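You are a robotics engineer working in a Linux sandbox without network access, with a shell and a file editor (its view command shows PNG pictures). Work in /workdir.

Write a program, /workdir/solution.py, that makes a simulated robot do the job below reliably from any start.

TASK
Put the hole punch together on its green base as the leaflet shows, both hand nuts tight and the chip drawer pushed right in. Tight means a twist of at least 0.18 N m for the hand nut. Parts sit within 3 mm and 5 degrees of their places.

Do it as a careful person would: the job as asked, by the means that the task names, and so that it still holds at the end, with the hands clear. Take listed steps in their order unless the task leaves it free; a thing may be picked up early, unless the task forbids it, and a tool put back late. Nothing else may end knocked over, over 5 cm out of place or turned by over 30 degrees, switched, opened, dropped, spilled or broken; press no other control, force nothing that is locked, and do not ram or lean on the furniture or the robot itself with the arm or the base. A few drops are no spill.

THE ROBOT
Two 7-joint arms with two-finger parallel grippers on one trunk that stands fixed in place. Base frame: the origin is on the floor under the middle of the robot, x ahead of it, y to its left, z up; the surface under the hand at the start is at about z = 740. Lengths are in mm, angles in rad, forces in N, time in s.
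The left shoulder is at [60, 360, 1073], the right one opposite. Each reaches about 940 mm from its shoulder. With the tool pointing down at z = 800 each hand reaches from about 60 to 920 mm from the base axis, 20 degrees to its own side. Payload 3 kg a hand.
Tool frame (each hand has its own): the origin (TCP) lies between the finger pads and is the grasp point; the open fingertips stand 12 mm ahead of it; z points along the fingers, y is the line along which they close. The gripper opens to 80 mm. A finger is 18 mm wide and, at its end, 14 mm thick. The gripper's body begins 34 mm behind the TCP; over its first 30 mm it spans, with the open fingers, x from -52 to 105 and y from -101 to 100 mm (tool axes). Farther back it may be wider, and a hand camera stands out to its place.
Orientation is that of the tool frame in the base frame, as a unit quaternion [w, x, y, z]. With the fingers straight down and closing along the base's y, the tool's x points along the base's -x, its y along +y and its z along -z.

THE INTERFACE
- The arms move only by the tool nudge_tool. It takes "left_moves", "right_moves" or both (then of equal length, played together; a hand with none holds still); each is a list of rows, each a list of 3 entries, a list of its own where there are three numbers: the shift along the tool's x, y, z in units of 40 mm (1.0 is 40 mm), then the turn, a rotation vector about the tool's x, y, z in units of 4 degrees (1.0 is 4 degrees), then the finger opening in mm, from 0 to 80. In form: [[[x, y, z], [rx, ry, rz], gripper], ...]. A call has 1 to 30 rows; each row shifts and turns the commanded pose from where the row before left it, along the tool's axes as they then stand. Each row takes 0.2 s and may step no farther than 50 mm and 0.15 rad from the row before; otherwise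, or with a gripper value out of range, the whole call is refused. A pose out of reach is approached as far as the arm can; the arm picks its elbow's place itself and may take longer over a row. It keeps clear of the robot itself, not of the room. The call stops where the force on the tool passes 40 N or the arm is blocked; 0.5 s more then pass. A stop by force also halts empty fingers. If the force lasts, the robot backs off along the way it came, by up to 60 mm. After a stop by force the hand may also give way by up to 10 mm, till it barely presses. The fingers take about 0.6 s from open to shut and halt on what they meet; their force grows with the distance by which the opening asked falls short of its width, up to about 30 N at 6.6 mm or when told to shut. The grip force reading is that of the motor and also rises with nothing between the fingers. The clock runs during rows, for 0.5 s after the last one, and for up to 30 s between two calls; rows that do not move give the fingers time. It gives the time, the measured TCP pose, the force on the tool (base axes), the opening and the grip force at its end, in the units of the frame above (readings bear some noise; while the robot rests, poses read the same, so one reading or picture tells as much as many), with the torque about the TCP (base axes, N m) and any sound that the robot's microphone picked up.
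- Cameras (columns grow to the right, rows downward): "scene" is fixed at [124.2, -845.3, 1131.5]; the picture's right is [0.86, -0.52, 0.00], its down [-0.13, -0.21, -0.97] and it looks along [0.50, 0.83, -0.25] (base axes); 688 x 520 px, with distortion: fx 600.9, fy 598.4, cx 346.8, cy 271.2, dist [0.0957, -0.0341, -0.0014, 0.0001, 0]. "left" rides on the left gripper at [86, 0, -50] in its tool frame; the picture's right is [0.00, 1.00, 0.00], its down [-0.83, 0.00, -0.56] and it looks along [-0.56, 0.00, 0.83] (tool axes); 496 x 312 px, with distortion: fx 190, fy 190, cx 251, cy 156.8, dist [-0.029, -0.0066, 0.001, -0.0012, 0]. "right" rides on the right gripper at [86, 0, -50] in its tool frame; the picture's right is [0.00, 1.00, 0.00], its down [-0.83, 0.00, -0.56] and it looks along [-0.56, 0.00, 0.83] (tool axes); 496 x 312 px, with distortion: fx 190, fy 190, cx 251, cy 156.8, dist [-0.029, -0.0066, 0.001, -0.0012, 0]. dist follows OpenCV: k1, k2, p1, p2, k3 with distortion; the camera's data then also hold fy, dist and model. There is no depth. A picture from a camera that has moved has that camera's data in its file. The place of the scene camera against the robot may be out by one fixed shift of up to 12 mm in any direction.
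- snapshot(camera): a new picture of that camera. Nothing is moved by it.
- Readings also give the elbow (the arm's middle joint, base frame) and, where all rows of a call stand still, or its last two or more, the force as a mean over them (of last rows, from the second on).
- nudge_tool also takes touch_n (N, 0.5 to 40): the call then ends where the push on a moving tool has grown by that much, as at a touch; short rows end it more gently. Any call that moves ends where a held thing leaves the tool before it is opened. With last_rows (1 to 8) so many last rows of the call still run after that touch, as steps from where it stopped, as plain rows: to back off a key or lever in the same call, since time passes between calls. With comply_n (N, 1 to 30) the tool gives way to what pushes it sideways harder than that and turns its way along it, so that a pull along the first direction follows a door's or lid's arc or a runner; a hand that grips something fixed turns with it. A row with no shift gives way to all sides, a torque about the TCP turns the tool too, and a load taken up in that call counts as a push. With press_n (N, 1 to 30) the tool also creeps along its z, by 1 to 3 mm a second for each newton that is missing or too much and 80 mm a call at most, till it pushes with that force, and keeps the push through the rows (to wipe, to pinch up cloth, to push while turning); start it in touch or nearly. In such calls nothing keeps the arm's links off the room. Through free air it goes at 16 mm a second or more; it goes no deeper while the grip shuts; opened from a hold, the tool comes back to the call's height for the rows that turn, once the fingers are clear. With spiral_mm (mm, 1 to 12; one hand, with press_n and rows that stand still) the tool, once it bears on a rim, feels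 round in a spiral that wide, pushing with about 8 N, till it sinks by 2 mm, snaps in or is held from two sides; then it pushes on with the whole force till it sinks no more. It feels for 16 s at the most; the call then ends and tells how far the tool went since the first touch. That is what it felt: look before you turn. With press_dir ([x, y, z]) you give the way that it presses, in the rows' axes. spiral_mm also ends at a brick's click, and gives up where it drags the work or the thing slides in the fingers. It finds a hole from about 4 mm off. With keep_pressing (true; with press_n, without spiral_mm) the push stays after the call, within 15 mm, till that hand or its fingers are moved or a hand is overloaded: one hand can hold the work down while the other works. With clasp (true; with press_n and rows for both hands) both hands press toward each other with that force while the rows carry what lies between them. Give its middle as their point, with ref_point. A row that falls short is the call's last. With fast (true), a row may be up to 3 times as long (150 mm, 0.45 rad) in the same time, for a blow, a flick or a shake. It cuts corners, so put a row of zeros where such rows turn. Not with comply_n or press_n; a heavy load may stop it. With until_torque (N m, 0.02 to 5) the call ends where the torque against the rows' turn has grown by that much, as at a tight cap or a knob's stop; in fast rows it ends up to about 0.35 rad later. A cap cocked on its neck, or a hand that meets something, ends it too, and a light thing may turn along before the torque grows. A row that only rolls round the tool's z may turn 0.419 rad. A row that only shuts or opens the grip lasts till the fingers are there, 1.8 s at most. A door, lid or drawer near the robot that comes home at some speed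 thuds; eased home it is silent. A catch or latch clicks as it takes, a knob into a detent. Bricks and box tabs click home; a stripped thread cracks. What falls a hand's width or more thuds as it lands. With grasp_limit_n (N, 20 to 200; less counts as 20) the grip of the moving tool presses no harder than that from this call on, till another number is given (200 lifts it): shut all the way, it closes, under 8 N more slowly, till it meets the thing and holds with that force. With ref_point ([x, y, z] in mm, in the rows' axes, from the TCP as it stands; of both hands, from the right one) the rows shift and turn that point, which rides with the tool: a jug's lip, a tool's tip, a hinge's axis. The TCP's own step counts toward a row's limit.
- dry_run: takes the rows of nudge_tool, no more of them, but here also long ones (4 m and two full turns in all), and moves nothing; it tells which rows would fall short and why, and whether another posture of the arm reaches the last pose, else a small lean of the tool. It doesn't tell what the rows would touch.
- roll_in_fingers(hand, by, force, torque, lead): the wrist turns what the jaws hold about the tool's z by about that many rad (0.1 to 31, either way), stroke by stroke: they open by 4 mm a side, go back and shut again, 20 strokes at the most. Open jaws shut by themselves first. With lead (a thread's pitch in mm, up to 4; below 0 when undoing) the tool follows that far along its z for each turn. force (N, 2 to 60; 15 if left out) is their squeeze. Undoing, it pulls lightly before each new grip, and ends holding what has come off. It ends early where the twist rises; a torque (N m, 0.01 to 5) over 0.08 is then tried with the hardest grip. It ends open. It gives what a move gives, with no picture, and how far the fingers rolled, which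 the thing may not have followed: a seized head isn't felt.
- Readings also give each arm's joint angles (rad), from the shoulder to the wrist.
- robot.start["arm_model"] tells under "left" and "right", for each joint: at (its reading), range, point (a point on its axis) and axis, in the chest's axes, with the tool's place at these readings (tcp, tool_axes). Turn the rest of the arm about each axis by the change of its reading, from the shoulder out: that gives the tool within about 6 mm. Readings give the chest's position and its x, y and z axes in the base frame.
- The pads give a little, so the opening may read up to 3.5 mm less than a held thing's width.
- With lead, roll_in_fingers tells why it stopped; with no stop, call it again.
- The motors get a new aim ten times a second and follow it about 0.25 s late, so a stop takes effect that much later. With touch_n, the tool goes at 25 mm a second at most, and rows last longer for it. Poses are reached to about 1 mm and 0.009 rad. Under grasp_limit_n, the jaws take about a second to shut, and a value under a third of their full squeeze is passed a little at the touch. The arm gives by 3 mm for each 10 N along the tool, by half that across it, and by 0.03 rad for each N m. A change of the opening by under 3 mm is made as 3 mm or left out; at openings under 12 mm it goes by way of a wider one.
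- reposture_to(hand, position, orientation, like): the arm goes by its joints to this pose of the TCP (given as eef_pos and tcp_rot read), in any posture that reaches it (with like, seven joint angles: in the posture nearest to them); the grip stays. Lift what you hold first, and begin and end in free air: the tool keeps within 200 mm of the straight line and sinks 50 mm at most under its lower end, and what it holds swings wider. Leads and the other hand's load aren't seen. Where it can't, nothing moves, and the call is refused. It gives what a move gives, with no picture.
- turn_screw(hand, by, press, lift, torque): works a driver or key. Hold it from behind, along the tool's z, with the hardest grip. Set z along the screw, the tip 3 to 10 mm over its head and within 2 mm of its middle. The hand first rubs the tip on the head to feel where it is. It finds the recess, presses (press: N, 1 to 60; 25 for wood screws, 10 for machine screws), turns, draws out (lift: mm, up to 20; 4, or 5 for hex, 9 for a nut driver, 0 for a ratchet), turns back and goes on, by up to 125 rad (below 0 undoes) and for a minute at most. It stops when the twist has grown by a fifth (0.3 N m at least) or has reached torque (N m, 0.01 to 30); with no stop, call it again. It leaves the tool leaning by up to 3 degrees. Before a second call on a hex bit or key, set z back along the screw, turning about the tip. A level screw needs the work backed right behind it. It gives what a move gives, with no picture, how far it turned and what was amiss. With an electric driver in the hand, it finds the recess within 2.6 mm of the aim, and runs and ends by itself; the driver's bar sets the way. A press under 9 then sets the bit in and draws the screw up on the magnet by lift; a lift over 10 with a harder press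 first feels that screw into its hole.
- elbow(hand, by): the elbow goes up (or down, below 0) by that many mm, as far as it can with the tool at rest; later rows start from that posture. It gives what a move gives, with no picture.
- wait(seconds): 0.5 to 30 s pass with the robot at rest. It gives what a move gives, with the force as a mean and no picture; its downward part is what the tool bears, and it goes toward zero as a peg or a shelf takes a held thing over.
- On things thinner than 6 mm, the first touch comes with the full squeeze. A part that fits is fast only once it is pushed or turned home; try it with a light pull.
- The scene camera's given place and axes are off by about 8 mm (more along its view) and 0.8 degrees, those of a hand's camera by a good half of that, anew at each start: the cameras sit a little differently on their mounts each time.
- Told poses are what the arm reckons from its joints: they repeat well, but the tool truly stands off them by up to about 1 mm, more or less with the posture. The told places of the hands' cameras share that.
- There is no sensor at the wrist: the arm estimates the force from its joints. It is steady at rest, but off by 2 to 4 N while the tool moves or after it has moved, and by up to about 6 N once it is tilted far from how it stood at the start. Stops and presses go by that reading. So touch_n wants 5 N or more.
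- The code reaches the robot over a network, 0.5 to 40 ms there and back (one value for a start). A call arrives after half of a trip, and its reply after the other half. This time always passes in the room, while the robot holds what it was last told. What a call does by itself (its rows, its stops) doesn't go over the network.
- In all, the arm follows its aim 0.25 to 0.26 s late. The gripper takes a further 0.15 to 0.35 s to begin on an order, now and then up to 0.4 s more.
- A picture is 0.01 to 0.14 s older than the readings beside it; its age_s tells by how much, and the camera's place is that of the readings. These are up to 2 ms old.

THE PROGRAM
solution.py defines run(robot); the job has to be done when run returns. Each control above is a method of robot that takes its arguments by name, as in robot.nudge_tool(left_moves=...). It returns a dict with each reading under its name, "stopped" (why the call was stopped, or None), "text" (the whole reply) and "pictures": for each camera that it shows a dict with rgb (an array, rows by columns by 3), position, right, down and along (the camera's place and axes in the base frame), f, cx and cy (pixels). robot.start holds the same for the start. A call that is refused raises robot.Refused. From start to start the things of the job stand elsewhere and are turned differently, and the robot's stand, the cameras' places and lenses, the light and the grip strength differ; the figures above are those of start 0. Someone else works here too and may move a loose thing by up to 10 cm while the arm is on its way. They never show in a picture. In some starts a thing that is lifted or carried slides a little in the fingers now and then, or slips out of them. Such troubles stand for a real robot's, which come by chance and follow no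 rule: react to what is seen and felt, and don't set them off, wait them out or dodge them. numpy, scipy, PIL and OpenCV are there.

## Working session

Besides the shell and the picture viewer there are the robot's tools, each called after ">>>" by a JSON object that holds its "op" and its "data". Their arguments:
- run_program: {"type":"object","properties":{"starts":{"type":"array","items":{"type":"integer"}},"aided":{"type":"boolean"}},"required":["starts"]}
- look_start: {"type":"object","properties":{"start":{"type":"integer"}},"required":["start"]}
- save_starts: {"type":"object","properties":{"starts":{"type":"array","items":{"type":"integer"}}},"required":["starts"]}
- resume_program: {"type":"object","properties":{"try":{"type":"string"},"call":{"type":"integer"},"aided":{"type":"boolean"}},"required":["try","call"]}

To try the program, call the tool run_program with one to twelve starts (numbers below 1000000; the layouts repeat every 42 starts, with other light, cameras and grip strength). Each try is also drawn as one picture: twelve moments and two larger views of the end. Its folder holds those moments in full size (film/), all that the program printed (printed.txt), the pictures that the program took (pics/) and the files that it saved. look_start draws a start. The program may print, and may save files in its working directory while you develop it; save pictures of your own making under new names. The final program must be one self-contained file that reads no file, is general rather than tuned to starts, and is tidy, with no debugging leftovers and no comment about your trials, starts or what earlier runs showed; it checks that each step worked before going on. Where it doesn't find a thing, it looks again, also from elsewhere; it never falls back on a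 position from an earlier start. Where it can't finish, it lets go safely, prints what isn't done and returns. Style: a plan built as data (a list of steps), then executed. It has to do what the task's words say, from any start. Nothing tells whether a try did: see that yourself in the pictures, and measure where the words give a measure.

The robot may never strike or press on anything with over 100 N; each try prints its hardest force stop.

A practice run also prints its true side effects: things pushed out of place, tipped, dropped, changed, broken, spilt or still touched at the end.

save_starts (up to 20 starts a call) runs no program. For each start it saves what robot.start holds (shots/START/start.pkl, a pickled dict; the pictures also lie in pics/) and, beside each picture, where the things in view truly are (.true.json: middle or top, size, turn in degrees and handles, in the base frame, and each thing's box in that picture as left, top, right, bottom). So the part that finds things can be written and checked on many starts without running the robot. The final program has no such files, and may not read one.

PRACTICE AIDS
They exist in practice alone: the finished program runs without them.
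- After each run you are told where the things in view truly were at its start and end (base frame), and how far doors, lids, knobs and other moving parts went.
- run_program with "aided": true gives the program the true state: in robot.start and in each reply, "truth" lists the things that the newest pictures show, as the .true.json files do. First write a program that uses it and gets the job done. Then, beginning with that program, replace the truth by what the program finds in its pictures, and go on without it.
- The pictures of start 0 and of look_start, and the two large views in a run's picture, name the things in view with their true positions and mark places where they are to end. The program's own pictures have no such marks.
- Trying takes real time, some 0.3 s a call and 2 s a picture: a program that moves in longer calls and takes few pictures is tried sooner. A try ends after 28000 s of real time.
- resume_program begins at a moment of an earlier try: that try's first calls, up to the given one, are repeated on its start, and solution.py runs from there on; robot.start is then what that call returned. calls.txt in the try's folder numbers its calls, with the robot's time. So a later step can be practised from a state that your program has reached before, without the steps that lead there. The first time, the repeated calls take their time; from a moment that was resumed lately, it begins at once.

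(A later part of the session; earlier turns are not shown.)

```bash
cd /workdir; cat src/80_job.py
```

```text
# ---------------------------------------------------------------- the work

HOVER = 42.0
TOUCH = 8.0
STANDOFF = 4.0
FEELING_GIVE = 1.2
THREAD_PITCH = 1.25
FREE_QUARTER_TURNS = 22
TIGHT_TORQUE = 0.35


class Job(Scout):
    """Carries out the steps of the plan."""

    def sight(self, thing, way):
        """Brings the hand over a thing. Gives the thing as it lies now, or None if it isn't about there."""
        hand, sure, self.just_seen = way.take.hand, thing in self.just_seen, []
        hand.opening = way.take.opening
        if not self.travel(hand, shift(z=HOVER) @ way.take.tool, way.take.joints):
            hand.misses.append(way.take.tool)
            return None
        views = [hand.look()]
        seen = self.refit(way.thing, views, self.without(thing))
        if seen and np.linalg.norm(seen.middle - thing.middle) < 5:
            return squared(seen)
        return way.thing if sure or self.shown(thing, views) < 0.3 else None

    def take(self, thing, way):
        """Grips a thing, which becomes the hand's load if that works."""
        hand, hold, seen = way.take.hand, way.hold, self.sight(thing, way)
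        if not seen:
            return self.look_afresh(thing)
        tool = seen.pose @ hold.tool
        if distance(tool, way.take.tool) > 1 and not stances([hand], shift(z=0.5) @ tool[None], hold.width, Relief(self.without(thing))):
            note("  no longer clear")  #D
            return self.replace(thing, seen)
        hand.follow([shift(z=24) @ tool] * 2)
        hand.follow([shift(z=height) @ tool for height in (22, 15, 8, 3, 0, 0)], touch_n=TOUCH)
        note("  at grip", hand.pose[:3, 3] - tool[:3, 3], hand.stopped[:20])  #D
        if distance(hand.pose, tool) < 2.5:
            slip = apply(inverse(tool), hand.pose[:3, 3]) * [1, 0, 1]
            hand.grip(0)
            note("  width", hand.width, hand.force)  #D
            if hold.width - 5 < hand.width < hold.width + 4 or hold.use == "lift" and hand.width > 2:
                hand.load = Thing(thing.kind, shift(*-slip) @ inverse(hold.tool))
                return self.replace(thing, None)
            hand.grip(way.take.opening)
        hand.misses.append(tool)
        hand.rise(HOVER)
        return self.look_afresh(thing)

    def in_hand(self, load, view, by_sight):
        """The load as the view shows it between the fingers. How far off it is, a small one shows poorly.

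        The top of a spring looks like the tip of the pin above it, so a pin is never taken to have come out farther.
        """
        now = Thing(load.kind, view.tool @ load.pose)
        others, grip = neighbours(now, self.things), view.tool @ shift(z=6)
        ray = placed(swing(Z, now.middle - view.camera[:3, 3]), grip[:3, 3])
        near = fit(now, [view], others, (1.2, 1.2, 0.2, 0.3, 0.3, 1.5), (6, 3, 2), ray)
        seen = likelier(near, fit(now, [view], others, (2, 0.5, 2, 1, 5, 1), (12, 8, 5, 3, 2), grip))
        note("  in hand %.2f" % seen.support, "" if seen is near else "FREE(%.2f)" % near.support, (inverse(view.tool) @ seen.pose)[:3, 3] - load.pose[:3, 3], turn_vector(inverse(view.tool) @ seen.pose @ inverse(load.pose)))  #D
        if load.kind is PIN:
            seen.pose = seen.pose @ shift(z=max(0, (inverse(seen.pose) @ now.pose)[2, 3] - 1))
        believed = seen.support > LEAST_SUPPORT and (by_sight or seen is not near)
        return Thing(load.kind, inverse(view.tool) @ seen.pose) if believed else load

    def correction(self, kind, view, point, *blockers):
        """How the part of the punch that the view shows near a point stands off its known place."""
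        known = next(thing for thing in (self.base, *self.seated) if thing.kind is kind)
        others = neighbours(known, self.things) + list(blockers)
        seen = fit(known, [view], others, (0.8, 0.8, 0.4, 0.1, 0.1, 0.3), (4, 2), shift(*point))
        note("  correction %.2f" % seen.support, apply(seen.pose @ inverse(known.pose), point) - point)  #D
        return seen.pose @ inverse(known.pose) if seen.support > LEAST_SUPPORT else np.eye(4)

    def line_up(self, hand, goal, step):
        """Brings the load to the goal by sight."""
        load, kind, aim, by_sight = hand.load, hand.load.kind, goal, step.looks > 1
        marks = np.array([0 * Z] if kind.round else [hole.pose[:3, 3] for hole in kind.holes] or kind.solids[0].corners)
        for attempt in range(6):
            if not hand.load:
                break
            if attempt < step.looks:
                view = hand.look()
                hand.load = self.in_hand(load, view, by_sight)
                held = Thing(kind, view.tool @ hand.load.pose)
                aim = self.correction(step.on, view, goal[:3, 3], held) @ goal if by_sight else goal
            now = hand.pose @ hand.load.pose
            if kind.round:
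                aim = placed(swing(now[:3, 2], aim[:3, 2]) @ now, aim[:3, 3])
            errors = apply(aim, marks) - apply(now, marks)
            note("  off", errors[np.linalg.norm(errors, axis=1).argmax()], "%.1f" % angle_between(now[:3, 2], aim[:3, 2]))  #D
            if np.hypot(*errors.T[:2]).max() < step.play * (1 + attempt / 6) and np.abs(errors[:, 2]).max() < 1 \
                    and angle_between(now[:3, 2], aim[:3, 2]) < 2.5:
                break
            hand.ease(aim @ inverse(hand.load.pose))

    def push_in(self, hand, step, depth):
        """Pushes the load straight in, and feels for the hole if it stops on its rim; tells whether it got in."""
        inward, start = self.base.pose[:3, :3] @ step.way, hand.pose
        rim, doubt = STANDOFF + step.rim, 2.3 + step.reserve
        hand.follow([shift(*inward * way_in) @ start for way_in in (2, 4, 6, *np.arange(depth, 6.5, -4)[::-1], depth)], touch_n=step.force)
        gone = (hand.pose[:3, 3] - start[:3, 3]) @ inward
        note("  insert", "%.1f of %.1f" % (gone, depth), hand.pose[:3, 3] - start[:3, 3], hand.force, hand.stopped[30:90])  #D
        if hand.load and abs(gone - rim) < doubt and inward[2]:
            hand.feel_in(inward)
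            gone = (hand.pose[:3, 3] - start[:3, 3]) @ inward - FEELING_GIVE
            note("  feel", "%.1f" % gone, hand.pose[:3, 3] - start[:3, 3], hand.force, hand.stopped[30:90])  #D
        if gone > max(rim + doubt, 0.8 * depth):
            return True
        hand.slide(shift(*inward * ((start[:3, 3] - hand.pose[:3, 3]) @ inward)) @ hand.pose, 5)
        return False

    def insert(self, hand, way):
        """Brings the load into its seat; tells whether it got in."""
        step = FITTING[way.thing.kind]
        depth = STANDOFF + step.mouth + step.reserve - (way.give.tool[2, 3] - (way.goal @ way.hold.tool)[2, 3])
        before = shift(*self.base.pose[:3, :3] @ step.way * -(step.mouth + STANDOFF)) @ way.goal
        if not self.travel(hand, before @ inverse(hand.load.pose), way.give.joints):
            return False
        for _ in range(step.tries):
            if hand.load:
                self.line_up(hand, before, step)
            if hand.load: truth(hand, step.kind, hand.pose @ hand.load.pose, way.goal)  #D
            if hand.load and self.push_in(hand, step, depth):
                return True
        return False

    def drag(self, hand, way):
        hand.rise(2)
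        hand.slide(shift(*(way.goal - way.thing.pose)[:3, 3]) @ hand.pose, 8, touch_n=2 * TOUCH)
        return hand.rise(-2)

    def put_down(self, hand, stance):
        arrived = self.travel(hand, shift(z=22) @ stance.tool, stance.joints)
        if arrived:
            hand.follow([shift(z=height) @ stance.tool for height in (15, 8, 3, 0, 0)], touch_n=TOUCH)
        return arrived

    def move(self, thing, way, fits):
        """Takes a thing to its seat or to another place, and sees where it ends."""
        note("MOVE", thing.kind.name, "fit" if fits else way.hold.use, way.take.hand.side, thing.middle, "->", way.goal[:3, 3], "w", way.hold.width, way.take.opening, way.give.opening, "cost %.0f %.0f %.0f" % (way.hold.cost, way.take.cost, way.give.cost))  #D
        hand = way.take.hand
        self.take(thing, way)
        if not hand.load:
            return
        if way.hold.use == "drag":
            done = self.drag(hand, way)
        else:
            done = hand.rise(HOVER) and hand.load and (self.insert(hand, way) if fits else self.put_down(hand, way.give))
        if not hand.load:
            hand.rise(HOVER)
            self.look_around(hand.pose[:3, 3])
        elif done:
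            self.let_go(hand, way.give.opening, way.goal if fits else None)
        else:
            hand.misses.append(way.give.tool)
            self.get_rid_of(hand)
        if fits:
            self.check_row()

    def get_rid_of(self, hand):
        """Puts the load down in a free place, from where it can be taken afresh."""
        note("get rid")  #D
        relief, kind, hold = Relief(self.things), hand.load.kind, Hold(inverse(hand.load.pose), hand.width, 0, "lift")
        hand.rise(15)
        for tilt, first in itertools.product(kind.lies[:2], (0, 60, 120)):
            places = free_places(kind, tilt, self.base, relief)[first:first + 60]
            stance = len(places) and stances([hand], letting_go(places, kind, hold), hold.width, relief).get(hand)
            if not hand.load or stance and self.put_down(hand, stance):
                break
        if hand.load:
            self.let_go(hand, min(hold.width + 14, 80), None)
        else:
            self.look_around(hand.pose[:3, 3])

    def let_go(self, hand, opening, seat):
        """Opens, draws back and looks where the load has ended."""
        left, hand.load = Thing(hand.load.kind, hand.pose @ hand.load.pose), None
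        hand.grip(opening)
        hand.rise(HOVER)
        views = [hand.look()]
        if seat is not None and self.sits(left.kind, seat, views, self.things):
            self.enter_seated(None, left.kind, seat)
        elif seat is not None:
            self.things.append(Thing(left.kind, seat))
            self.look_around(left.middle, FRONT + AROUND)
        elif seen := self.refit(left, views, self.things, (4, 4, 3, 4, 4, 8)):
            self.things.append(seen)
        else:
            self.things.append(left)
            self.look_afresh(left)
        truth(hand, left.kind, self.things[-1].pose, None)  #D

    def fit(self, step):
        """Fills the step's seats, after any earlier seats that have come free again."""
        dead_ends = 0
        for _ in range(8 + 5 * len(step.seats)):
            for kind in kinds_before(step.kind):
                if self.free_seats(FITTING[kind]):
                    self.fit(FITTING[kind])
            dump_state(self, self.number)  #D
            if not self.free_seats(step):
                return
            if all(map(self.doubted, self.loose(step.kind))):
                self.look_for(step.kind)
            choice = self.free_seats(step) and self.loose(step.kind) and self.next_move(step)
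            if choice:
                self.move(*choice)
            elif self.free_seats(step):
                dead_ends += 1 if self.loose(step.kind) else 2
                if dead_ends > 4:
                    raise Unfinished(f"no {step.kind.name} was found in a place where it can be taken")
                for part in self.loose(step.kind):
                    self.nearest_hand(part.middle).misses.append(part.pose)
                    self.look_afresh(part)
        raise Unfinished(f"a {step.kind.name} would not go in")

    def make_room(self, _step):
        for kind in (NUT, SPRING, PIN, BAR, DRAWER):
            for _ in range(2 * STOCK[kind]):
                choice = next(((part, way) for part in self.loose(kind) if (way := self.early_move(part))), None)
                if choice is None:
                    break
                self.move(*choice, fits=False)

    def tighten(self, step):
        for seat in self.seats(step):
            nut = min((thing for thing in self.seated if thing.kind is NUT), key=lambda nut: distance(nut.pose, seat))
            if not any(self.screw_down(nut, seat) for _ in range(2)):
                raise Unfinished("a hand nut would not go tight")
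            self.enter_seated(nut, NUT, seat)

    def screw_down(self, nut, seat):
        """Turns a nut by quarter turns across the row, where the fingers clear the posts; tells whether it is tight."""
        strokes = np.array([[seat @ shift(z=19) @ spin(Z, middle + side) @ DOWN for side in (45, 30, 0, -45)] for middle in (0, 180)])
        options = []
        for hand, stroke in itertools.product(self.hands, strokes):
            joints, slack = hand.arm.postures(stroke)
            merit = slack.min().clip(max=0.45) - np.linalg.norm(hand.arm.shoulder - seat[:3, 3]) / 2000
            options.append((merit - (np.ptp(joints[:, 6]) > 2), hand, stroke, joints))
        _, hand, stroke, joints = max(options, key=lambda option: option[0])
        hand.opening = 42.0
        if not self.travel(hand, shift(z=30) @ stroke[2], joints[2]):
            return False
        wide, narrow, across, _ = self.correction(BASE, hand.look(), seat[:3, 3]) @ stroke
        hand.slide(across, 8, touch_n=2 * TOUCH)
        for _ in range(FREE_QUARTER_TURNS):
            hand.roll_to(wide)
            hand.follow([wide, *(wide @ spin(Z, angle) for angle in range(0, 91, 15))], [hand.opening] + [0] * 7)
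            note("  stroke", hand.width, hand.force, hand.torque[2], hand.stopped[:40])  #D
        held = 0
        for _ in range(16):
            hand.roll_to(narrow)
            hand.follow([narrow] * 2)
            held = held + 1 if hand.twist(65, TIGHT_TORQUE, THREAD_PITCH) else 0
            note("  twist", held, "%.0f" % wrapped(heading(narrow) - heading(hand.pose)), hand.stopped[:60])  #D
            if held == 2:
                break
        hand.roll_to(across)
        hand.rise(HOVER)
        down = held == 2 and self.sits(NUT, seat, [hand.look()], self.without(nut), 0.04)
        return down or held == 2 and self.sits(NUT, seat, self.look_from(hand, seat[:3, 3], AROUND), self.without(nut), 0.04)

    def push_home(self, step):
        """Pushes on the end of the drawer's handle with shut fingers, harder if the drawer stays short."""
        seat = self.seats(step)[0]
        drawer = next(thing for thing in self.seated if thing.kind is DRAWER)
        inward = seat[:3, 1]
        ends = np.array([seat @ shift(0, -58, 15) @ spin(X, 10) @ spin(Z, yaw) @ DOWN for yaw in (90, 270)])
        options = stances(self.hands, ends, 2, Relief(self.without(drawer)))
        hand = min(options, key=lambda hand: options[hand].cost, default=self.nearest_hand(seat[:3, 3]))
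        end = options[hand].tool if options else ends[0]
        note("push", options and options[hand].cost)  #D
        for force in (15, 25, 38):
            hand.opening = 0.0
            if self.travel(hand, shift(*-inward * 42) @ end):
                hand.slide(shift(*inward * force / 3) @ end, 4, touch_n=force)
            short = (end[:3, 3] - hand.pose[:3, 3]) @ inward
            note("  pushed", short, hand.force, hand.stopped[:30])  #D
            hand.slide(shift(*-inward * 30) @ hand.pose, 15)
            hand.opening = 80.0
            hand.rise(HOVER)
            seen = fit(Thing(DRAWER, seat), [hand.look()], self.without(drawer), (2, 2, 0.5, 0.3, 0.3, 1))
            note("  drawer", seen.support, seen.pose[:3, 3] - seat[:3, 3])  #D
            truth(hand, DRAWER, seat, seat)  #D
            if short < 1.5 and seen.support > LEAST_SUPPORT and distance(seen.pose, seat) < 2.5:
                return self.enter_seated(drawer, DRAWER, seat)
        raise Unfinished("the chip drawer stays short of its place")

    def stand_clear(self):
        for hand in self.hands:
            if hand.load:
                self.get_rid_of(hand)
            self.park(hand)


def run(robot):
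    job = Job([Hand(robot, side) for side in SIDES])
    first = load_state(job)  #D
    for number, step in enumerate(PLAN):
        if number < first: continue  #D
        job.number = number  #D
        try:
            dump_state(job, number)  #D
            note("STEP", step.words)  #D
            getattr(job, step.action)(step)
        except Exception as trouble:
            note("UNFINISHED", trouble, _tb.format_exc())  #D
            print(f"Not done, because {trouble}:", "; ".join(step.words for step in PLAN[number:]))
            break
    job.stand_clear()
```

```bash
cd /workdir; cat src/00_head.py src/10_geometry.py src/35_hand.py src/40_fit.py
```

```text
"""Puts the four-hole punch together on its green base, in the order of the leaflet.

Lengths are in mm and angles in degrees unless named otherwise. A pose is a 4 x 4 matrix.
The frame of a part has z up as the part sits in the punch, x along the row of pins and y
toward the back of the punch.
"""
import copy
import functools
import itertools
from dataclasses import dataclass

import cv2
import numpy as np
from scipy import ndimage, signal
from scipy.spatial.transform import Rotation

X, Y, Z = np.eye(3)
SIDES = ("left", "right")
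TABLE = 740.0
MARGINS = (1, 2.3, 3.7, 5.5, 14)


# ---------------------------------------------------------------- poses

def shift(x=0.0, y=0.0, z=0.0):
    pose = np.eye(4)
    pose[:3, 3] = x, y, z
    return pose


def spin(axis, degrees=1.0):
    """The rotation by the vector axis * degrees."""
    pose = np.eye(4)
    pose[:3, :3] = cv2.Rodrigues(np.radians(np.asarray(axis, float) * degrees))[0]
    return pose


def placed(pose, position):
    return np.c_[pose[:, :3], [*position, 1.0]]


def inverse(pose):
    return np.linalg.inv(pose)


def apply(pose, points):
    return np.asarray(points) @ pose[:3, :3].T + pose[:3, 3]


def unit(vectors):
    return vectors / np.maximum(np.linalg.norm(vectors, axis=-1, keepdims=True), 1e-9)


def turn_vector(pose):
    return Rotation.from_matrix(pose[..., :3, :3]).as_rotvec(degrees=True)


def angle_between(a, b):
    return np.degrees(np.arccos(np.clip(unit(a) @ unit(b), -1, 1)))


def distance(a, b):
    return np.linalg.norm(a[:3, 3] - b[:3, 3])


def bearing(vector):
    return np.degrees(np.arctan2(vector[1], vector[0]))


def wrapped(degrees):
    return (degrees + 180) % 360 - 180


def swing(start, end):
    """The shortest rotation that takes one direction to another."""
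    axis = np.cross(start, end)
    return spin(unit(axis) if np.linalg.norm(axis) > 1e-9 else X, angle_between(start, end))


DOWN = spin(Y, 180)


# ---------------------------------------------------------------- hands

def rows_for(step, opening):
    """The fewest rows that make this step of the tool."""
    way, turn = step[:3, 3].round(3), turn_vector(step).round(3)
    most = 8.2 if way.any() or turn[:2].any() else 23
    count = int(max(1, np.ceil(np.linalg.norm(way) / 48), np.ceil(np.linalg.norm(turn) / most)))
    return [[(apply(spin(turn, -done / count), way) / count / 40).tolist(), (turn / count / 4).tolist(), float(opening)]
            for done in range(count)]


class Hand:
    """One arm with its gripper and camera. Its load is what it holds, in the tool's frame."""

    def __init__(self, robot, side):
        start = robot.start
        self.robot, self.side = robot, side
        self.arm = Kinematics(start["arm_model"][side], pose_of(start["chest position"], start["chest axes"]))
        self.offset, self.opening, self.load, self.misses = np.eye(4), 80.0, None, []
        self.read(start)
        picture = start["pictures"][side]
        self.mount = self.told_mount = inverse(self.told) @ pose_of(picture["position"], [picture[k] for k in ("right", "down", "along")])
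        self.learn_table([View(picture, self)])

    @property
    def pose(self):
        return self.offset @ self.told

    def learn_table(self, views):
        upper = np.concatenate([tints(view.rgb[:200:4, ::4]).reshape(-1, 3) for view in views])
        self.table_tint = commonest(upper, [0.02, 0.02, 0.3])

    def read(self, reply):
        w, x, y, z = reply[self.side + "_tcp_rot"]
        self.told = pose_of(reply[self.side + "_eef_pos"], Rotation.from_quat([x, y, z, w]).as_matrix().T)
        self.joints = np.array(reply[self.side + "_joint angles"])
        self.width = reply[self.side + "_width"]
        self.force = np.array(reply[self.side + "_wrist_force"])  #D
        self.torque = np.array(reply[self.side + "_ft_torque"])  #D
        self.stopped = reply["stopped"] or ""
        if self.load and (self.width < 2 or "left the tool" in self.stopped):
            note("LOST", self.load.kind.name, self.pose[:3, 3], self.width, self.stopped[:80])  #D
            self.load = None

    def follow(self, path, openings=None, **options):
        """Runs through these poses; tells whether nothing stopped the hand."""
        legs = zip([self.pose, *path], path, openings or itertools.repeat(self.opening))
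        rows = [row for start, end, opening in legs for row in rows_for(inverse(start) @ end, opening)]
        for first in range(0, len(rows), 30):
            self.read(self.robot.nudge_tool(**{self.side + "_moves": rows[first:first + 30]}, **options))
            if self.stopped:
                return False
        return True

    def slide(self, target, stride=40.0, **options):
        return self.follow(interpolate(self.pose, target, stride), **options)

    def ease(self, target):
        """A small correction, made by way of a little hop because the joints stick."""
        self.follow([shift(z=4) @ target, target, target])

    def feel_in(self, inward):
        """Presses gently that way and circles until the load sinks into its hole."""
        self.follow([self.pose], press_n=7, spiral_mm=3, press_dir=(inward @ self.pose[:3, :3]).tolist())

    def twist(self, degrees, torque, pitch):
        """Turns what lies between the fingers down its thread; tells whether it took that torque."""
        self.read(self.robot.roll_in_fingers(hand=self.side, by=np.radians(degrees).item(), force=40, torque=torque, lead=pitch))
        return "torque asked for" in self.stopped

    def roll_to(self, pose):
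        """Opens, and only then rolls to the heading of that pose."""
        self.follow([self.pose, self.pose @ spin(Z, wrapped(heading(self.pose) - heading(pose)))])

    def rise(self, height):
        return self.slide(shift(z=height) @ self.pose, 15)

    def grip(self, opening):
        self.opening = opening
        self.follow([self.pose])

    def reposture(self, target, joints):
        x, y, z, w = Rotation.from_matrix(target[:3, :3]).as_quat()
        try:
            self.read(self.robot.reposture_to(hand=self.side, position=target[:3, 3].tolist(),
                                              orientation=[w, x, y, z], like=joints.tolist()))
        except self.robot.Refused:
            return False
        return not self.stopped

    def look(self):
        return View(self.robot.snapshot(camera=self.side)["pictures"][self.side], self)


# ---------------------------------------------------------------- fitting shapes to pictures

class Outline:
    """A thing's visible outline in one view, with the edges that the picture has near it."""

    def __init__(self, view, kind, pose, blockers, reach):
        self.view = view
        eye = view.camera[:3, 3]
        points, tangents, first, second = kind.edges.transpose(1, 0, 2)
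        toward = unit(apply(inverse(pose), eye) - points)
        facing = [(normals * toward).sum(axis=1) > 0 for normals in (first, second)]
        keep = np.flatnonzero(np.where(kind.rim, facing[1], facing[0] != facing[1]))
        outward = unit(np.cross(tangents, toward))
        outward *= np.sign((outward * (first + second * ~kind.rim[:, None])).sum(axis=1, keepdims=True))
        pixels = view.project(apply(pose, points))
        keep = keep[view.shows(pixels)[keep]]
        lifted = apply(pose, (points + 0.6 * np.where(kind.rim[:, None], second, outward))[keep])
        keep = keep[~(blockers.crossed(lifted, eye) | Solids([(pose, kind.solids)]).crossed(lifted, eye))]
        self.points, self.anchors, self.kept = points[keep], pixels[keep], keep
        if not len(keep):
            return
        along, across = (view.project(apply(pose, self.points + 0.2 * d[keep])) - self.anchors for d in (tangents, outward))
        along = unit(along)
        self.normals = unit(across - along * (across * along).sum(axis=1, keepdims=True))
        self.find_edges(along, kind.edge_colours[keep], reach)

    def find_edges(self, along, colours, reach):
        """Along each normal: where the picture has edges, and how much each looks like the thing's own."""
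        steps = np.arange(-reach - 2, reach + 2.1, 0.5)
        lines = self.anchors[:, None] + steps[:, None] * self.normals[:, None]
        shades = sum(sample(self.view.shades(), lines + side * along[:, None]) for side in (-0.8, 0, 0.8)) / 3
        slope = np.linalg.norm(shades[:, 2:] - shades[:, :-2], axis=2)
        before, peak, after = slope[:, 2:-4], slope[:, 3:-3], slope[:, 4:-2]
        self.offsets = steps[4:-4] + 0.25 * np.clip((before - after) / (before - 2 * peak + after - 1e-9), -1, 1)
        contrast = peak / (shades[:, 4:-4, 0] + 0.3)
        own = np.zeros(lines.shape[:2])
        for colour in set(colours):
            own[colours == colour] = self.view.likeness(colour, lines[colours == colour])
        inside, outside = np.maximum(own[:, :-8], own[:, 1:-7]), own[:, 8:]
        self.strengths = ((peak > before) & (peak >= after)) * contrast ** 2 / (contrast ** 2 + 0.05 ** 2)
        self.strengths *= (0.1 + 0.9 * inside) * (1 - 0.6 * outside) * self.view.shows(lines[:, 4:-4])

    def shifts(self, in_camera):
        """How far each outline point moves along its normal with the thing at another pose."""
        return ((self.view.pixels(apply(in_camera, self.points)) - self.anchors) * self.normals).sum(axis=1)

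    def pull(self, shifts, blur):
        """The way from each outline point to the edges near it, and the trust in it."""
        gaps = self.offsets - shifts[:, None]
        weights = self.strengths * np.exp(-0.5 * (gaps / blur) ** 2)
        sharpened = weights ** 2
        return (sharpened * gaps).sum(axis=1) / (sharpened.sum(axis=1) + 1e-9), weights.max(axis=1)


def nudged(pose, change, about=(0, 0, 0)):
    """The pose shifted by change[:3] and turned by change[3:] about one of its own points."""
    centre = apply(pose, about)
    return shift(*(centre + change[:3])) @ spin(change[3:6]) @ shift(*-centre) @ pose


def settle(trace, spread, reaches):
    """The values that lay outlines best on their edges, and the share of the outlines that lies on edges.

    trace(values, reach) gives pairs of an outline and a function that tells, for any values,
    the pose of its thing in its camera. The values stay within about their spread.
    """
    spread = np.array(spread, float)
    values, probes = np.zeros(len(spread)), 0.01 * np.eye(len(spread))[spread > 0]
    for reach in reaches:
        traced = [(outline, pose) for outline, pose in trace(values, reach) if len(outline.points)]
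        if not traced:
            return values, 0.0
        slopes = np.concatenate([np.transpose([outline.shifts(pose(values + probe)) - outline.shifts(pose(values))
                                               for probe in probes]) for outline, pose in traced]) / 0.01
        for blur in np.geomspace(reach / 2, max(0.6, reach / 6), 5):
            gaps, trust = np.hstack([outline.pull(outline.shifts(pose(values)), blur) for outline, pose in traced])
            weighted, stiffness = slopes.T * trust / blur ** 2, spread[spread > 0] ** -2
            values[spread > 0] += np.linalg.solve(weighted @ slopes + np.diag(stiffness),
                                                  weighted @ gaps - stiffness * values[spread > 0])
    return values, trust.mean()


def fit(thing, views, others, spread, reaches=(6, 3, 2), frame=None):
    """The thing moved to where the views show it; the spread counts in a frame, or else about its middle."""
    blockers = solids_of(others)
    frame = shift(*thing.middle) if frame is None else frame

    def pose(values):
        return frame @ nudged(np.eye(4), values) @ inverse(frame) @ thing.pose

    def trace(values, reach):
        return [(Outline(view, thing.kind, pose(values), blockers, reach),
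                 lambda v, back=inverse(view.camera): back @ pose(v)) for view in views]

    values, support = settle(trace, spread, reaches)
    return Thing(thing.kind, pose(values), support)


def calibrate(base, views):
    """Finds the base, each camera's place on its gripper and each arm's offset, all at once.

    The base ties the views together; the finger pads, fully open, tie the camera to the tool.
    """
    hands = list(dict.fromkeys(view.hand for view in views))
    nothing = solids_of([])
    pad_views = []
    for hand in hands:
        own = [view for view in views if view.hand is hand]
        pad_views.append(copy.copy(own[0]))
        pad_views[-1].raw = np.mean([view.raw for view in own], axis=0)
        pad_views[-1].maps = {"open": np.ones(own[0].raw.shape[:2], np.float32)}

    def mounting(values, hand):
        change = values[6 + 9 * hands.index(hand):][:9]
        return shift(*change[6:]), hand.told_mount @ nudged(np.eye(4), change)

    def base_in_camera(values, view):
        offset, mount = mounting(values, view.hand)
        return inverse(offset @ view.told @ mount) @ nudged(base.pose, values)

    def adopt(values):
        for hand in hands:
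            hand.offset, hand.mount = mounting(values, hand)
        for view in views:
            view.maps.pop("open", None)

    def trace(values, reach):
        adopt(values)
        traced = [(Outline(view, BASE, nudged(base.pose, values), nothing, reach),
                   lambda v, view=view: base_in_camera(v, view)) for view in views]
        return traced + [(Outline(view, PADS, view.tool, nothing, reach),
                          lambda v, view=view: inverse(mounting(v, view.hand)[1])) for view in pad_views if reach < 10]

    spread = [20, 20, 0, 0, 0, 10] + [5, 5, 10, 0.7, 0.7, 0.7, 0.35, 0.35, 0.35] * len(hands)
    values, support = settle(trace, spread, (16, 10, 6, 6, 3, 2))
    adopt(values)
    return Thing(BASE, nudged(base.pose, values), support)
```

```bash
cd /workdir; cat src/45_find.py src/50_room.py; cat rv.py; cat build.sh; cat look.py
```

```text
# ---------------------------------------------------------------- finding things

class Area:
    """A level grid over a part of the table; rows run along x, columns along y."""

    def __init__(self, low, high, step=2.0):
        self.low, self.high, self.step = np.array(low[:2], float), np.array(high[:2], float), step
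        self.grid = np.mgrid[low[0]:high[0]:step, low[1]:high[1]:step, 0:1][..., 0].transpose(1, 2, 0).copy()

    def level(self, height):
        return self.grid + height * Z

    def cells(self, points):
        return np.round((points[..., :2] - self.low) / self.step).astype(np.int32)

    def cover(self, image, points, value):
        """Paints the convex hull of the points."""
        cv2.fillConvexPoly(image, cv2.convexHull(np.ascontiguousarray(self.cells(points)[:, ::-1])), value)

    def seen(self, view, colour, height, known):
        """How well each cell at that height goes with the colour in a view, and what the view's word weighs."""
        eye = view.camera[:3, 3]
        local = apply(inverse(view.camera), self.level(height)).astype(np.float32)
        pixels = view.pixels(local)
        weight = sample(view.open_pixels(), pixels)
        for thing in known:
            for solid in thing.kind.solids:
                corners = apply(thing.pose, solid.corners)
                if corners[:, 2].max() > height:
                    corners[:, 2] = corners[:, 2].clip(height, eye[2] - 10)
                    self.cover(weight, eye + (corners - eye) * (eye[2] - height) / (eye[2] - corners[:, 2:]), 0)
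        nearness = 200 / np.sqrt(local[..., 0] ** 2 + local[..., 1] ** 2 + local[..., 2] ** 2)
        return view.likeness(colour, pixels), weight * nearness ** 3

    def blend(self, views, colour, height, known):
        shares, weights = np.array([self.seen(view, colour, height, known) for view in views]).transpose(1, 0, 2, 3)
        return (shares * weights).sum(axis=0) / (weights.sum(axis=0) + 0.02)


def resting(kind, tilt, lift):
    """The pose of a thing that rests with its middle over the origin."""
    pose = spin(X, tilt) @ shift(*-kind.middle)
    return shift(0, 0, TABLE + lift + kind.fringe - apply(pose, kind.points)[:, 2].min()) @ pose


def guesses(kind, views, area, known, count, lifts):
    """The poses at which the kind's cross-section goes best with the colours seen from above."""
    area = Area(area.low, area.high, 4.0 if kind.radius > 50 else 2.0)
    found, span = [], area.step * np.ceil(kind.radius / area.step + 3)
    around = Area([-span, -span], [span + 1, span + 1], area.step)
    for tilt, lift in itertools.product(kind.lies, lifts):
        rest = resting(kind, tilt, lift)
        top = min(apply(rest, kind.solids[0].corners)[:, 2].max(), TABLE + lift + 46)
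        height = apply(rest, kind.middle)[2] - 1.5 if tilt % 180 else top - 2
        shares = area.blend(views, kind.colour, height, known)
        yaws = [0] if kind.round and tilt % 180 == 0 else range(0, 360, 6 if kind.radius > 50 else 12)
        best, best_yaw = np.zeros_like(shares), np.zeros_like(shares)
        for yaw in yaws:
            gaps = Solids([(spin(Z, yaw) @ rest, kind.solids)]).gaps(around.level(height).reshape(-1, 3))
            inside, ring = gaps < 0, (gaps > 1) & (gaps < 3 * area.step)
            stencil = np.float32(inside / inside.sum() - ring / ring.sum()).reshape(around.grid.shape[:2])
            scores = signal.fftconvolve(shares, stencil[::-1, ::-1], "same")
            best_yaw[scores > best] = yaw
            best = np.maximum(best, scores)
        peaks = (best > 0.22) & (best == ndimage.maximum_filter(best, int(kind.radius / area.step) | 1))
        found += [(score, shift(*place) @ spin(Z, yaw) @ rest)
                  for score, place, yaw in zip(best[peaks], area.grid[peaks], best_yaw[peaks])]
    return [Thing(kind, pose) for _, pose in sorted(found, key=lambda guess: -guess[0])[:count]]


def visible_points(thing, view, others):
    """The pixels of those of the thing's inner points that a view shows, and their share of all."""
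    points = apply(thing.pose, thing.kind.core)
    pixels = view.project(points)
    shown = view.shows(pixels) & ~others.crossed(points, view.camera[:3, 3])
    return pixels[shown], shown.mean()


def best_views(thing, views, others, count=4):
    blockers = solids_of(others)
    merits = np.array([visible_points(thing, view, blockers)[1] ** 2 / np.linalg.norm(thing.middle - view.camera[:3, 3])
                       for view in views])
    return [views[i] for i in np.argsort(-merits)[:count] if merits[i] > 0.25 * merits.max()]


def colour_fill(thing, views, others):
    """The share of the thing's place that has its colour; less where it is hardly seen."""
    blockers, filled, weights = solids_of(others), 0.0, 0.2
    for view in views:
        pixels, share = visible_points(thing, view, blockers)
        weight = share * (200 / np.linalg.norm(thing.middle - view.camera[:3, 3])) ** 2
        if share:
            filled += weight * view.likeness(thing.kind.colour, pixels[None]).mean()
            weights += weight
    return filled / weights


def neighbours(thing, things):
    return [other for other in things if other is not thing
            and np.linalg.norm(other.middle - thing.middle) < other.kind.radius + thing.kind.radius + 70]


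def confirm(guess, views, known, spread=(4, 4, 2, 4, 4, 5), reaches=(8, 5, 3, 2)):
    """The guess fitted to the best views; its support then tells both edges and colour."""
    others = neighbours(guess, known)
    thing = fit(guess, best_views(guess, views, others), others, spread, reaches)
    thing.support *= colour_fill(thing, views, others) ** 2
    return thing


def likelier(expected, free):
    """The fit that keeps to what is expected, unless the free one is clearly the better."""
    return free if free.support > 1.25 * expected.support + 0.05 else expected


def rested(thing, views, known):
    """The thing fitted anew as it would rest on a level top, if it is about there or has nothing else to rest on."""
    kind, axis, points = thing.kind, thing.pose[:3, 2], apply(thing.pose, thing.kind.points)
    alone = kind.round and solids_of(neighbours(thing, known)).gaps(points).min() > 6
    tilt = min(kind.lies, key=lambda tilt: abs(tilt - thing.tilt))
    height = min((apply(resting(kind, tilt, lift), kind.middle)[2] for lift in ([0] if alone else kind.lifts)),
                 key=lambda height: abs(height - thing.middle[2]))
    if not alone and (abs(tilt - thing.tilt) > 10 or not -7 < thing.middle[2] - height < 5):
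        return thing
    turn = turn_vector(swing(axis, apply(spin(unit(np.cross(Z, axis)), tilt), Z) if tilt % 180 else Z * np.sign(axis[2])))
    level = Thing(kind, nudged(thing.pose, np.r_[0, 0, height - thing.middle[2], turn], kind.middle))
    level = confirm(level, views, known, (2, 2, 0.1, 0.05, 0.05, 3), (5, 3, 2))
    return level if alone or points[:, 2].min() < TABLE - 2 else likelier(level, thing)


def clashes(thing, things, share=0.15):
    return (solids_of(neighbours(thing, things)).gaps(apply(thing.pose, thing.kind.core)) < 0).mean() > share


def variants(guess, views, known):
    """Those of the guess and its lookalikes that have room and about the right colour, and are worth a fit."""
    kind, others = guess.kind, neighbours(guess, known)
    things = [Thing(kind, guess.pose @ turn) for turn in (np.eye(4), *kind.lookalikes)]
    fills = np.array([0 if clashes(thing, others, 0.25) else colour_fill(thing, views, others) for thing in things])
    least, most = (0.5, 2 if guess.tilt < 45 else 1) if kind is PIN else (0.35, 5)
    return [things[i] for i in np.argsort(-fills)[:most] if fills[i] > least]


def credit(thing, known):
    """The thing's support, lessened where it would reach into the table or be a nut on its rim.

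    That of a pin is also lessened on its tip with nothing to lean on, and among edges of its own colour.
    """
    points = apply(thing.pose, thing.kind.points)
    unlikely = points[:, 2].min() < TABLE - 3.5 or thing.kind is NUT and thing.tilt > 45
    support = thing.support * (0.6 if unlikely else 1)
    if thing.kind is not PIN:
        return support
    alike = [other for other in known if other.kind is not PIN and other.kind.colour == PIN.colour]
    propped = thing.tilt > 45 or solids_of([other for other in known if other not in alike]).gaps(points).min() < 4
    return support * (1 - 0.75 * (solids_of(alike).gaps(points) < 9).mean()) * (1 if propped else 0.3)


def search(kind, views, area, known, count, lifts):
    """Up to so many things of a kind that aren't known yet, the best supported first."""
    found = []
    for guess in guesses(kind, views, area, known, 100 if kind is PIN else 3 * count + 5, lifts):
        sure = [thing for thing in found if credit(thing, known) > (0.25 if kind is PIN else 0.45)]
        if len(sure) >= count:
            break
        tried, found = found + [confirm(variant, views, known) for variant in variants(guess, views, known + sure)], []
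        for thing in sorted(tried, key=lambda thing: -credit(thing, known)):
            if thing.support > 0.05 and not clashes(thing, known + found):
                found.append(thing)
    found = [rested(thing, views, known) for thing in found[:count]]
    return [Thing(kind, thing.pose, credit(thing, known)) for thing in found]


def find_clutter(views, area, known):
    """Stand-ins for the larger things on the table that are no part of the punch.

    Those that reach the back of the area are taken for leaflets on their stands, the others for loaded trays.
    """
    bare = np.zeros(area.grid.shape[:2], np.float32)
    for view in views:
        share, weight = area.seen(view, "table", TABLE, [])
        bare = np.maximum(bare, cv2.blur(share * (weight > 0.03), (3, 3)))
    for thing in known:
        for solid in thing.kind.solids:
            area.cover(bare, apply(thing.pose, solid.corners), 1)
    covered = ndimage.binary_opening(bare < 0.6, np.ones((11, 11)))
    covered |= ndimage.binary_closing(covered, np.ones((9, 9)))
    labels, count = ndimage.label(covered)
    clutter = []
    for region in (labels == label for label in range(1, count + 1)):
        points = area.grid[region][:, :2]
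        if region[-1].any():
            columns = np.flatnonzero(region.any(axis=0))
            front = area.grid[region.argmax(axis=0)[columns], columns]
            nearest = front[front[:, 0] <= np.percentile(front[:, 0], 60), :2]
            line = cv2.fitLine(np.float32(nearest), cv2.DIST_L1, 0, 0.01, 0.01)[:, 0]
            pose = shift(*line[2:], TABLE) @ spin(Z, bearing(line) % 180 - 180)
            local = apply(inverse(pose), front)
            ends = local[np.abs(local[:, 1]) < 20, 0]
            sides = ends.min() - 4, ends.max() + 4
            sheet, lip = box(sides, (0, 340), (-100, 5), "steel"), box(sides, (-3, 30), (0, 16), "steel")
            sheet.pose = spin(X, 55) @ sheet.pose
            clutter.append(Thing(Kind("leaflet", [sheet, lip], pitch=30), pose))
        elif len(points) * area.step ** 2 > 1500:
            middle, size, yaw = cv2.minAreaRect(np.float32(points))
            tiers = [box(*np.outer(np.maximum(np.array(size) - inset, 10), [-0.5, 0.5]), (0, height), "steel")
                     for inset, height in ((6, 8), (44, 33))]
            clutter.append(Thing(Kind("tray", tiers, pitch=30), shift(*middle, TABLE) @ spin(Z, yaw)))
    return clutter


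# ---------------------------------------------------------------- room to move

def skin(solids, pitch):
    """Points on the faces of these solids."""
    points = np.concatenate([solid.filling(pitch) for solid in solids])
    return points[Solids([(np.eye(4), solids)]).gaps(points) > -0.1]


BODY = skin([box((-21, 21), (-103, 103), (-47, -33)), box((-33, 33), (-103, 103), (-110, -47)),
             box((-54, -28), (-20, 20), (-83, -45)), box((77, 113), (-20, 20), (-86, -45)),
             box((30, 95), (-12, 12), (-135, -72)), rod(0, 0, 100, (-170, -110))], 7)
FINGER = skin([box((-9.5, 9.5), (0, 15.5), (-4, 12)), box((-10, 10), (0, 21), (-13, -4)),
               box((-11, 11), (0, 27), (-36, -13))], 2.5)
BALL = unit(skin([box((-1, 1), (-1, 1), (-1, 1))], 0.6))


def fingers(opening):
    finger = FINGER + Y * opening / 2
    return np.concatenate([finger, finger * [1, -1, 1]])


def spread_over(poses, points):
    return points @ poses[:, :3, :3].transpose(0, 2, 1) + poses[:, None, :3, 3]


def forearms(arm, joints):
    """Points on the wrist and the forearm, for each posture."""
    points = arm.forward(joints)[1]
    elbow, wrist = points[:, None, 3], points[:, None, 5]
    return np.concatenate([wrist + share * (elbow - wrist) + radius * BALL
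                           for share, radius in ((0, 80), (0.2, 75), (0.45, 60), (0.7, 60))], axis=1)


class Relief:
    """The height of what stands on the table, widened by each of the margins."""
    LOW, SIZE = np.array([200, -800]), np.array([1000, 1600])

    def __init__(self, things):
        self.tops = np.zeros((*self.SIZE, len(MARGINS)), np.float32)
        for thing in things:
            corner, tops = thing.tops
            low, high = np.maximum(corner - self.LOW, 0), np.minimum(corner - self.LOW + tops.shape[:2], self.SIZE)
            if (high > low).all():
                window = self.tops[low[0]:high[0], low[1]:high[1]]
                skip = low - corner + self.LOW
                np.maximum(window, tops[skip[0]:, skip[1]:][:len(window), :window.shape[1]], out=window)

    def shortfall(self, points):
        """For each set of points and each margin: how far the set would have to rise to be clear."""
        cells = (points[..., :2] - self.LOW + 0.5).astype(int).clip(0, self.SIZE - 1)
        return (self.tops[cells[..., 0], cells[..., 1]] - np.float32(points[..., 2:] - TABLE)).max(axis=-2)

    def room(self, points):
        """For each set of points: how many of the margins it keeps."""
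        return (self.shortfall(points) < 0).sum(axis=-1)

    def clearings(self, points):
        """For each set of points: its least level distance from anything that stands on the table."""
        free = ndimage.distance_transform_edt(self.tops[::4, ::4, 1] <= 0) * 4
        cells = ((points[..., :2] - self.LOW) / 4 + 0.5).astype(int).clip(0, np.array(free.shape) - 1)
        return free[cells[..., 0], cells[..., 1]].min(axis=-1)


def arch(start, end, points, relief, winding=0):
    """A path from start to end that takes the tool's points over everything in between."""
    line = np.array([start, *interpolate(start, end, 35, winding)])
    level = (line[:, 2, 3] + relief.shortfall(spread_over(line, points))[:, -1]).max() + 12
    line[:, 2, 3] = line[:, 2, 3].clip(level)
    return [*interpolate(start, line[0], 35), *line, line[-1], *interpolate(line[-1], end, 25), end]
from vis import *
import re,os
globals().update({k:v for k,v in S.__dict__.items() if k[0]!='_'})
class Run:
    def __init__(s,name,cal=True):
        s.d='runs/'+name; s.L=dev.readlog(s.d); r=R(); r.start=s.L[0][2]
        for side in SIDES:
            if side not in r.start['pictures']: r.start['pictures'][side]=next(x[2]['pictures'][x[1]['camera']] for x in s.L if x[0]=='snapshot')
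        s.H={k:Hand(r,k) for k in SIDES}
        for k,c in pickle.load(open(s.d+'/cal.pkl','rb')).items(): s.H[k].offset,s.H[k].mount,s.H[k].table_tint=c
        s.states=sorted(int(f[6:-4]) for f in os.listdir(s.d) if f.startswith('state_'))
        s.notes=[(int(l.split()[0]),l) for l in open(s.d+'/notes.txt') if l[0].isdigit()]
        if int(name[:3])<=31 and cal:
            for h in s.H.values(): h.offset,h.mount=np.eye(4),h.told_mount
            s.base=calibrate(s.job(34).base,[s.view(i) for i in range(3,35) if s.L[i][0]=='snapshot'])
    def view(s,i):
        while s.L[i][0]!='snapshot': i-=1
        c=s.L[i][1]['camera']; h=s.H[c]
        h.read(next(x[2] for x in s.L[i::-1] if c+'_width' in x[2]))
        return View(s.L[i][2]['pictures'][c],h)
    def job(s,i):
        st=pickle.load(open(s.d+'/state_%d.pkl'%max(n for n in s.states if n<=i),'rb')); j=Job(list(s.H.values()))
        for n,p,seated,so in st['things']:
            t=Thing(KIND.get(n) or Kind(n,[Solid(*x) for x in so],pitch=30),p); j.things.append(t)
            if seated: j.seated.append(t)
            if n=='base': j.base=t
        return j
    def true(s,i): return s.L[i][2].get('truth',[])
    def hovers(s,kind):
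        out=[]
        for (n,l),(m,k) in zip(s.notes,s.notes[1:]):
            if 'MOVE '+kind in l:
                m=next(m for m,k in s.notes if m>n and 'refit' in k)
                p=np.array(re.search(r'\[(.*?)\]',l)[1].split(),float); j=s.job(n)
                t=min([t for t in j.things if t.kind.name==kind],key=lambda t:np.linalg.norm(t.middle-p)); out.append((m,t,j.without(t)))
        return out
    def held(s,kind):
        """(call, estimated middle, truth) at each line-up's end"""
        out=[]; cur=None
        for (n,l),(m,k) in zip(s.notes,s.notes[1:]):
            if 'MOVE' in l: cur=l
            if 'TRUE' in l and 'insert' in k and 'MOVE '+kind in cur:
                a,b=re.findall(r'\[(.*?)\]',l)[:2]; out.append((n,np.array(b.split(),float),np.array(a.split(','),float),float(l.split()[-1])))
        return out
cd /workdir
if [ "$1" = final ]; then cat src/*.py | grep -v '  #D$' > solution.py; else cat src/*.py rec.py > solution.py; fi
if [ -f "$1" ]; then echo "_STATE='$(base64 -w0 $1)'" >> solution.py; fi
if [ -f "$2" ]; then cat $2 >> solution.py; fi
python -c "import ast;ast.parse(open('/workdir/solution.py').read())"; wc -l solution.py
import sys,os,dev,numpy as np,cv2
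if os.path.exists('v/a.png'): os.remove('v/a.png')
ims=[]
for a in sys.argv[1:]:
    if a in 'zf': mode=a; continue
    if '_' in a: L=dev.readlog('runs/'+a); continue
    i=int(a)
    while L[i][0]!='snapshot': i-=1
    n,k,r=L[i]; p=r['pictures'][k['camera']]['rgb']
    if mode=='z': p=cv2.resize(p[90:230,181:321],None,fx=2.5,fy=2.5,interpolation=cv2.INTER_CUBIC)
    else: p=p.copy()
    cv2.putText(p,str(i),(4,16),0,.6,(255,0,255),2); ims.append(p)
dev.tile(ims,4 if mode=='z' else 3,'v/a.png')
```

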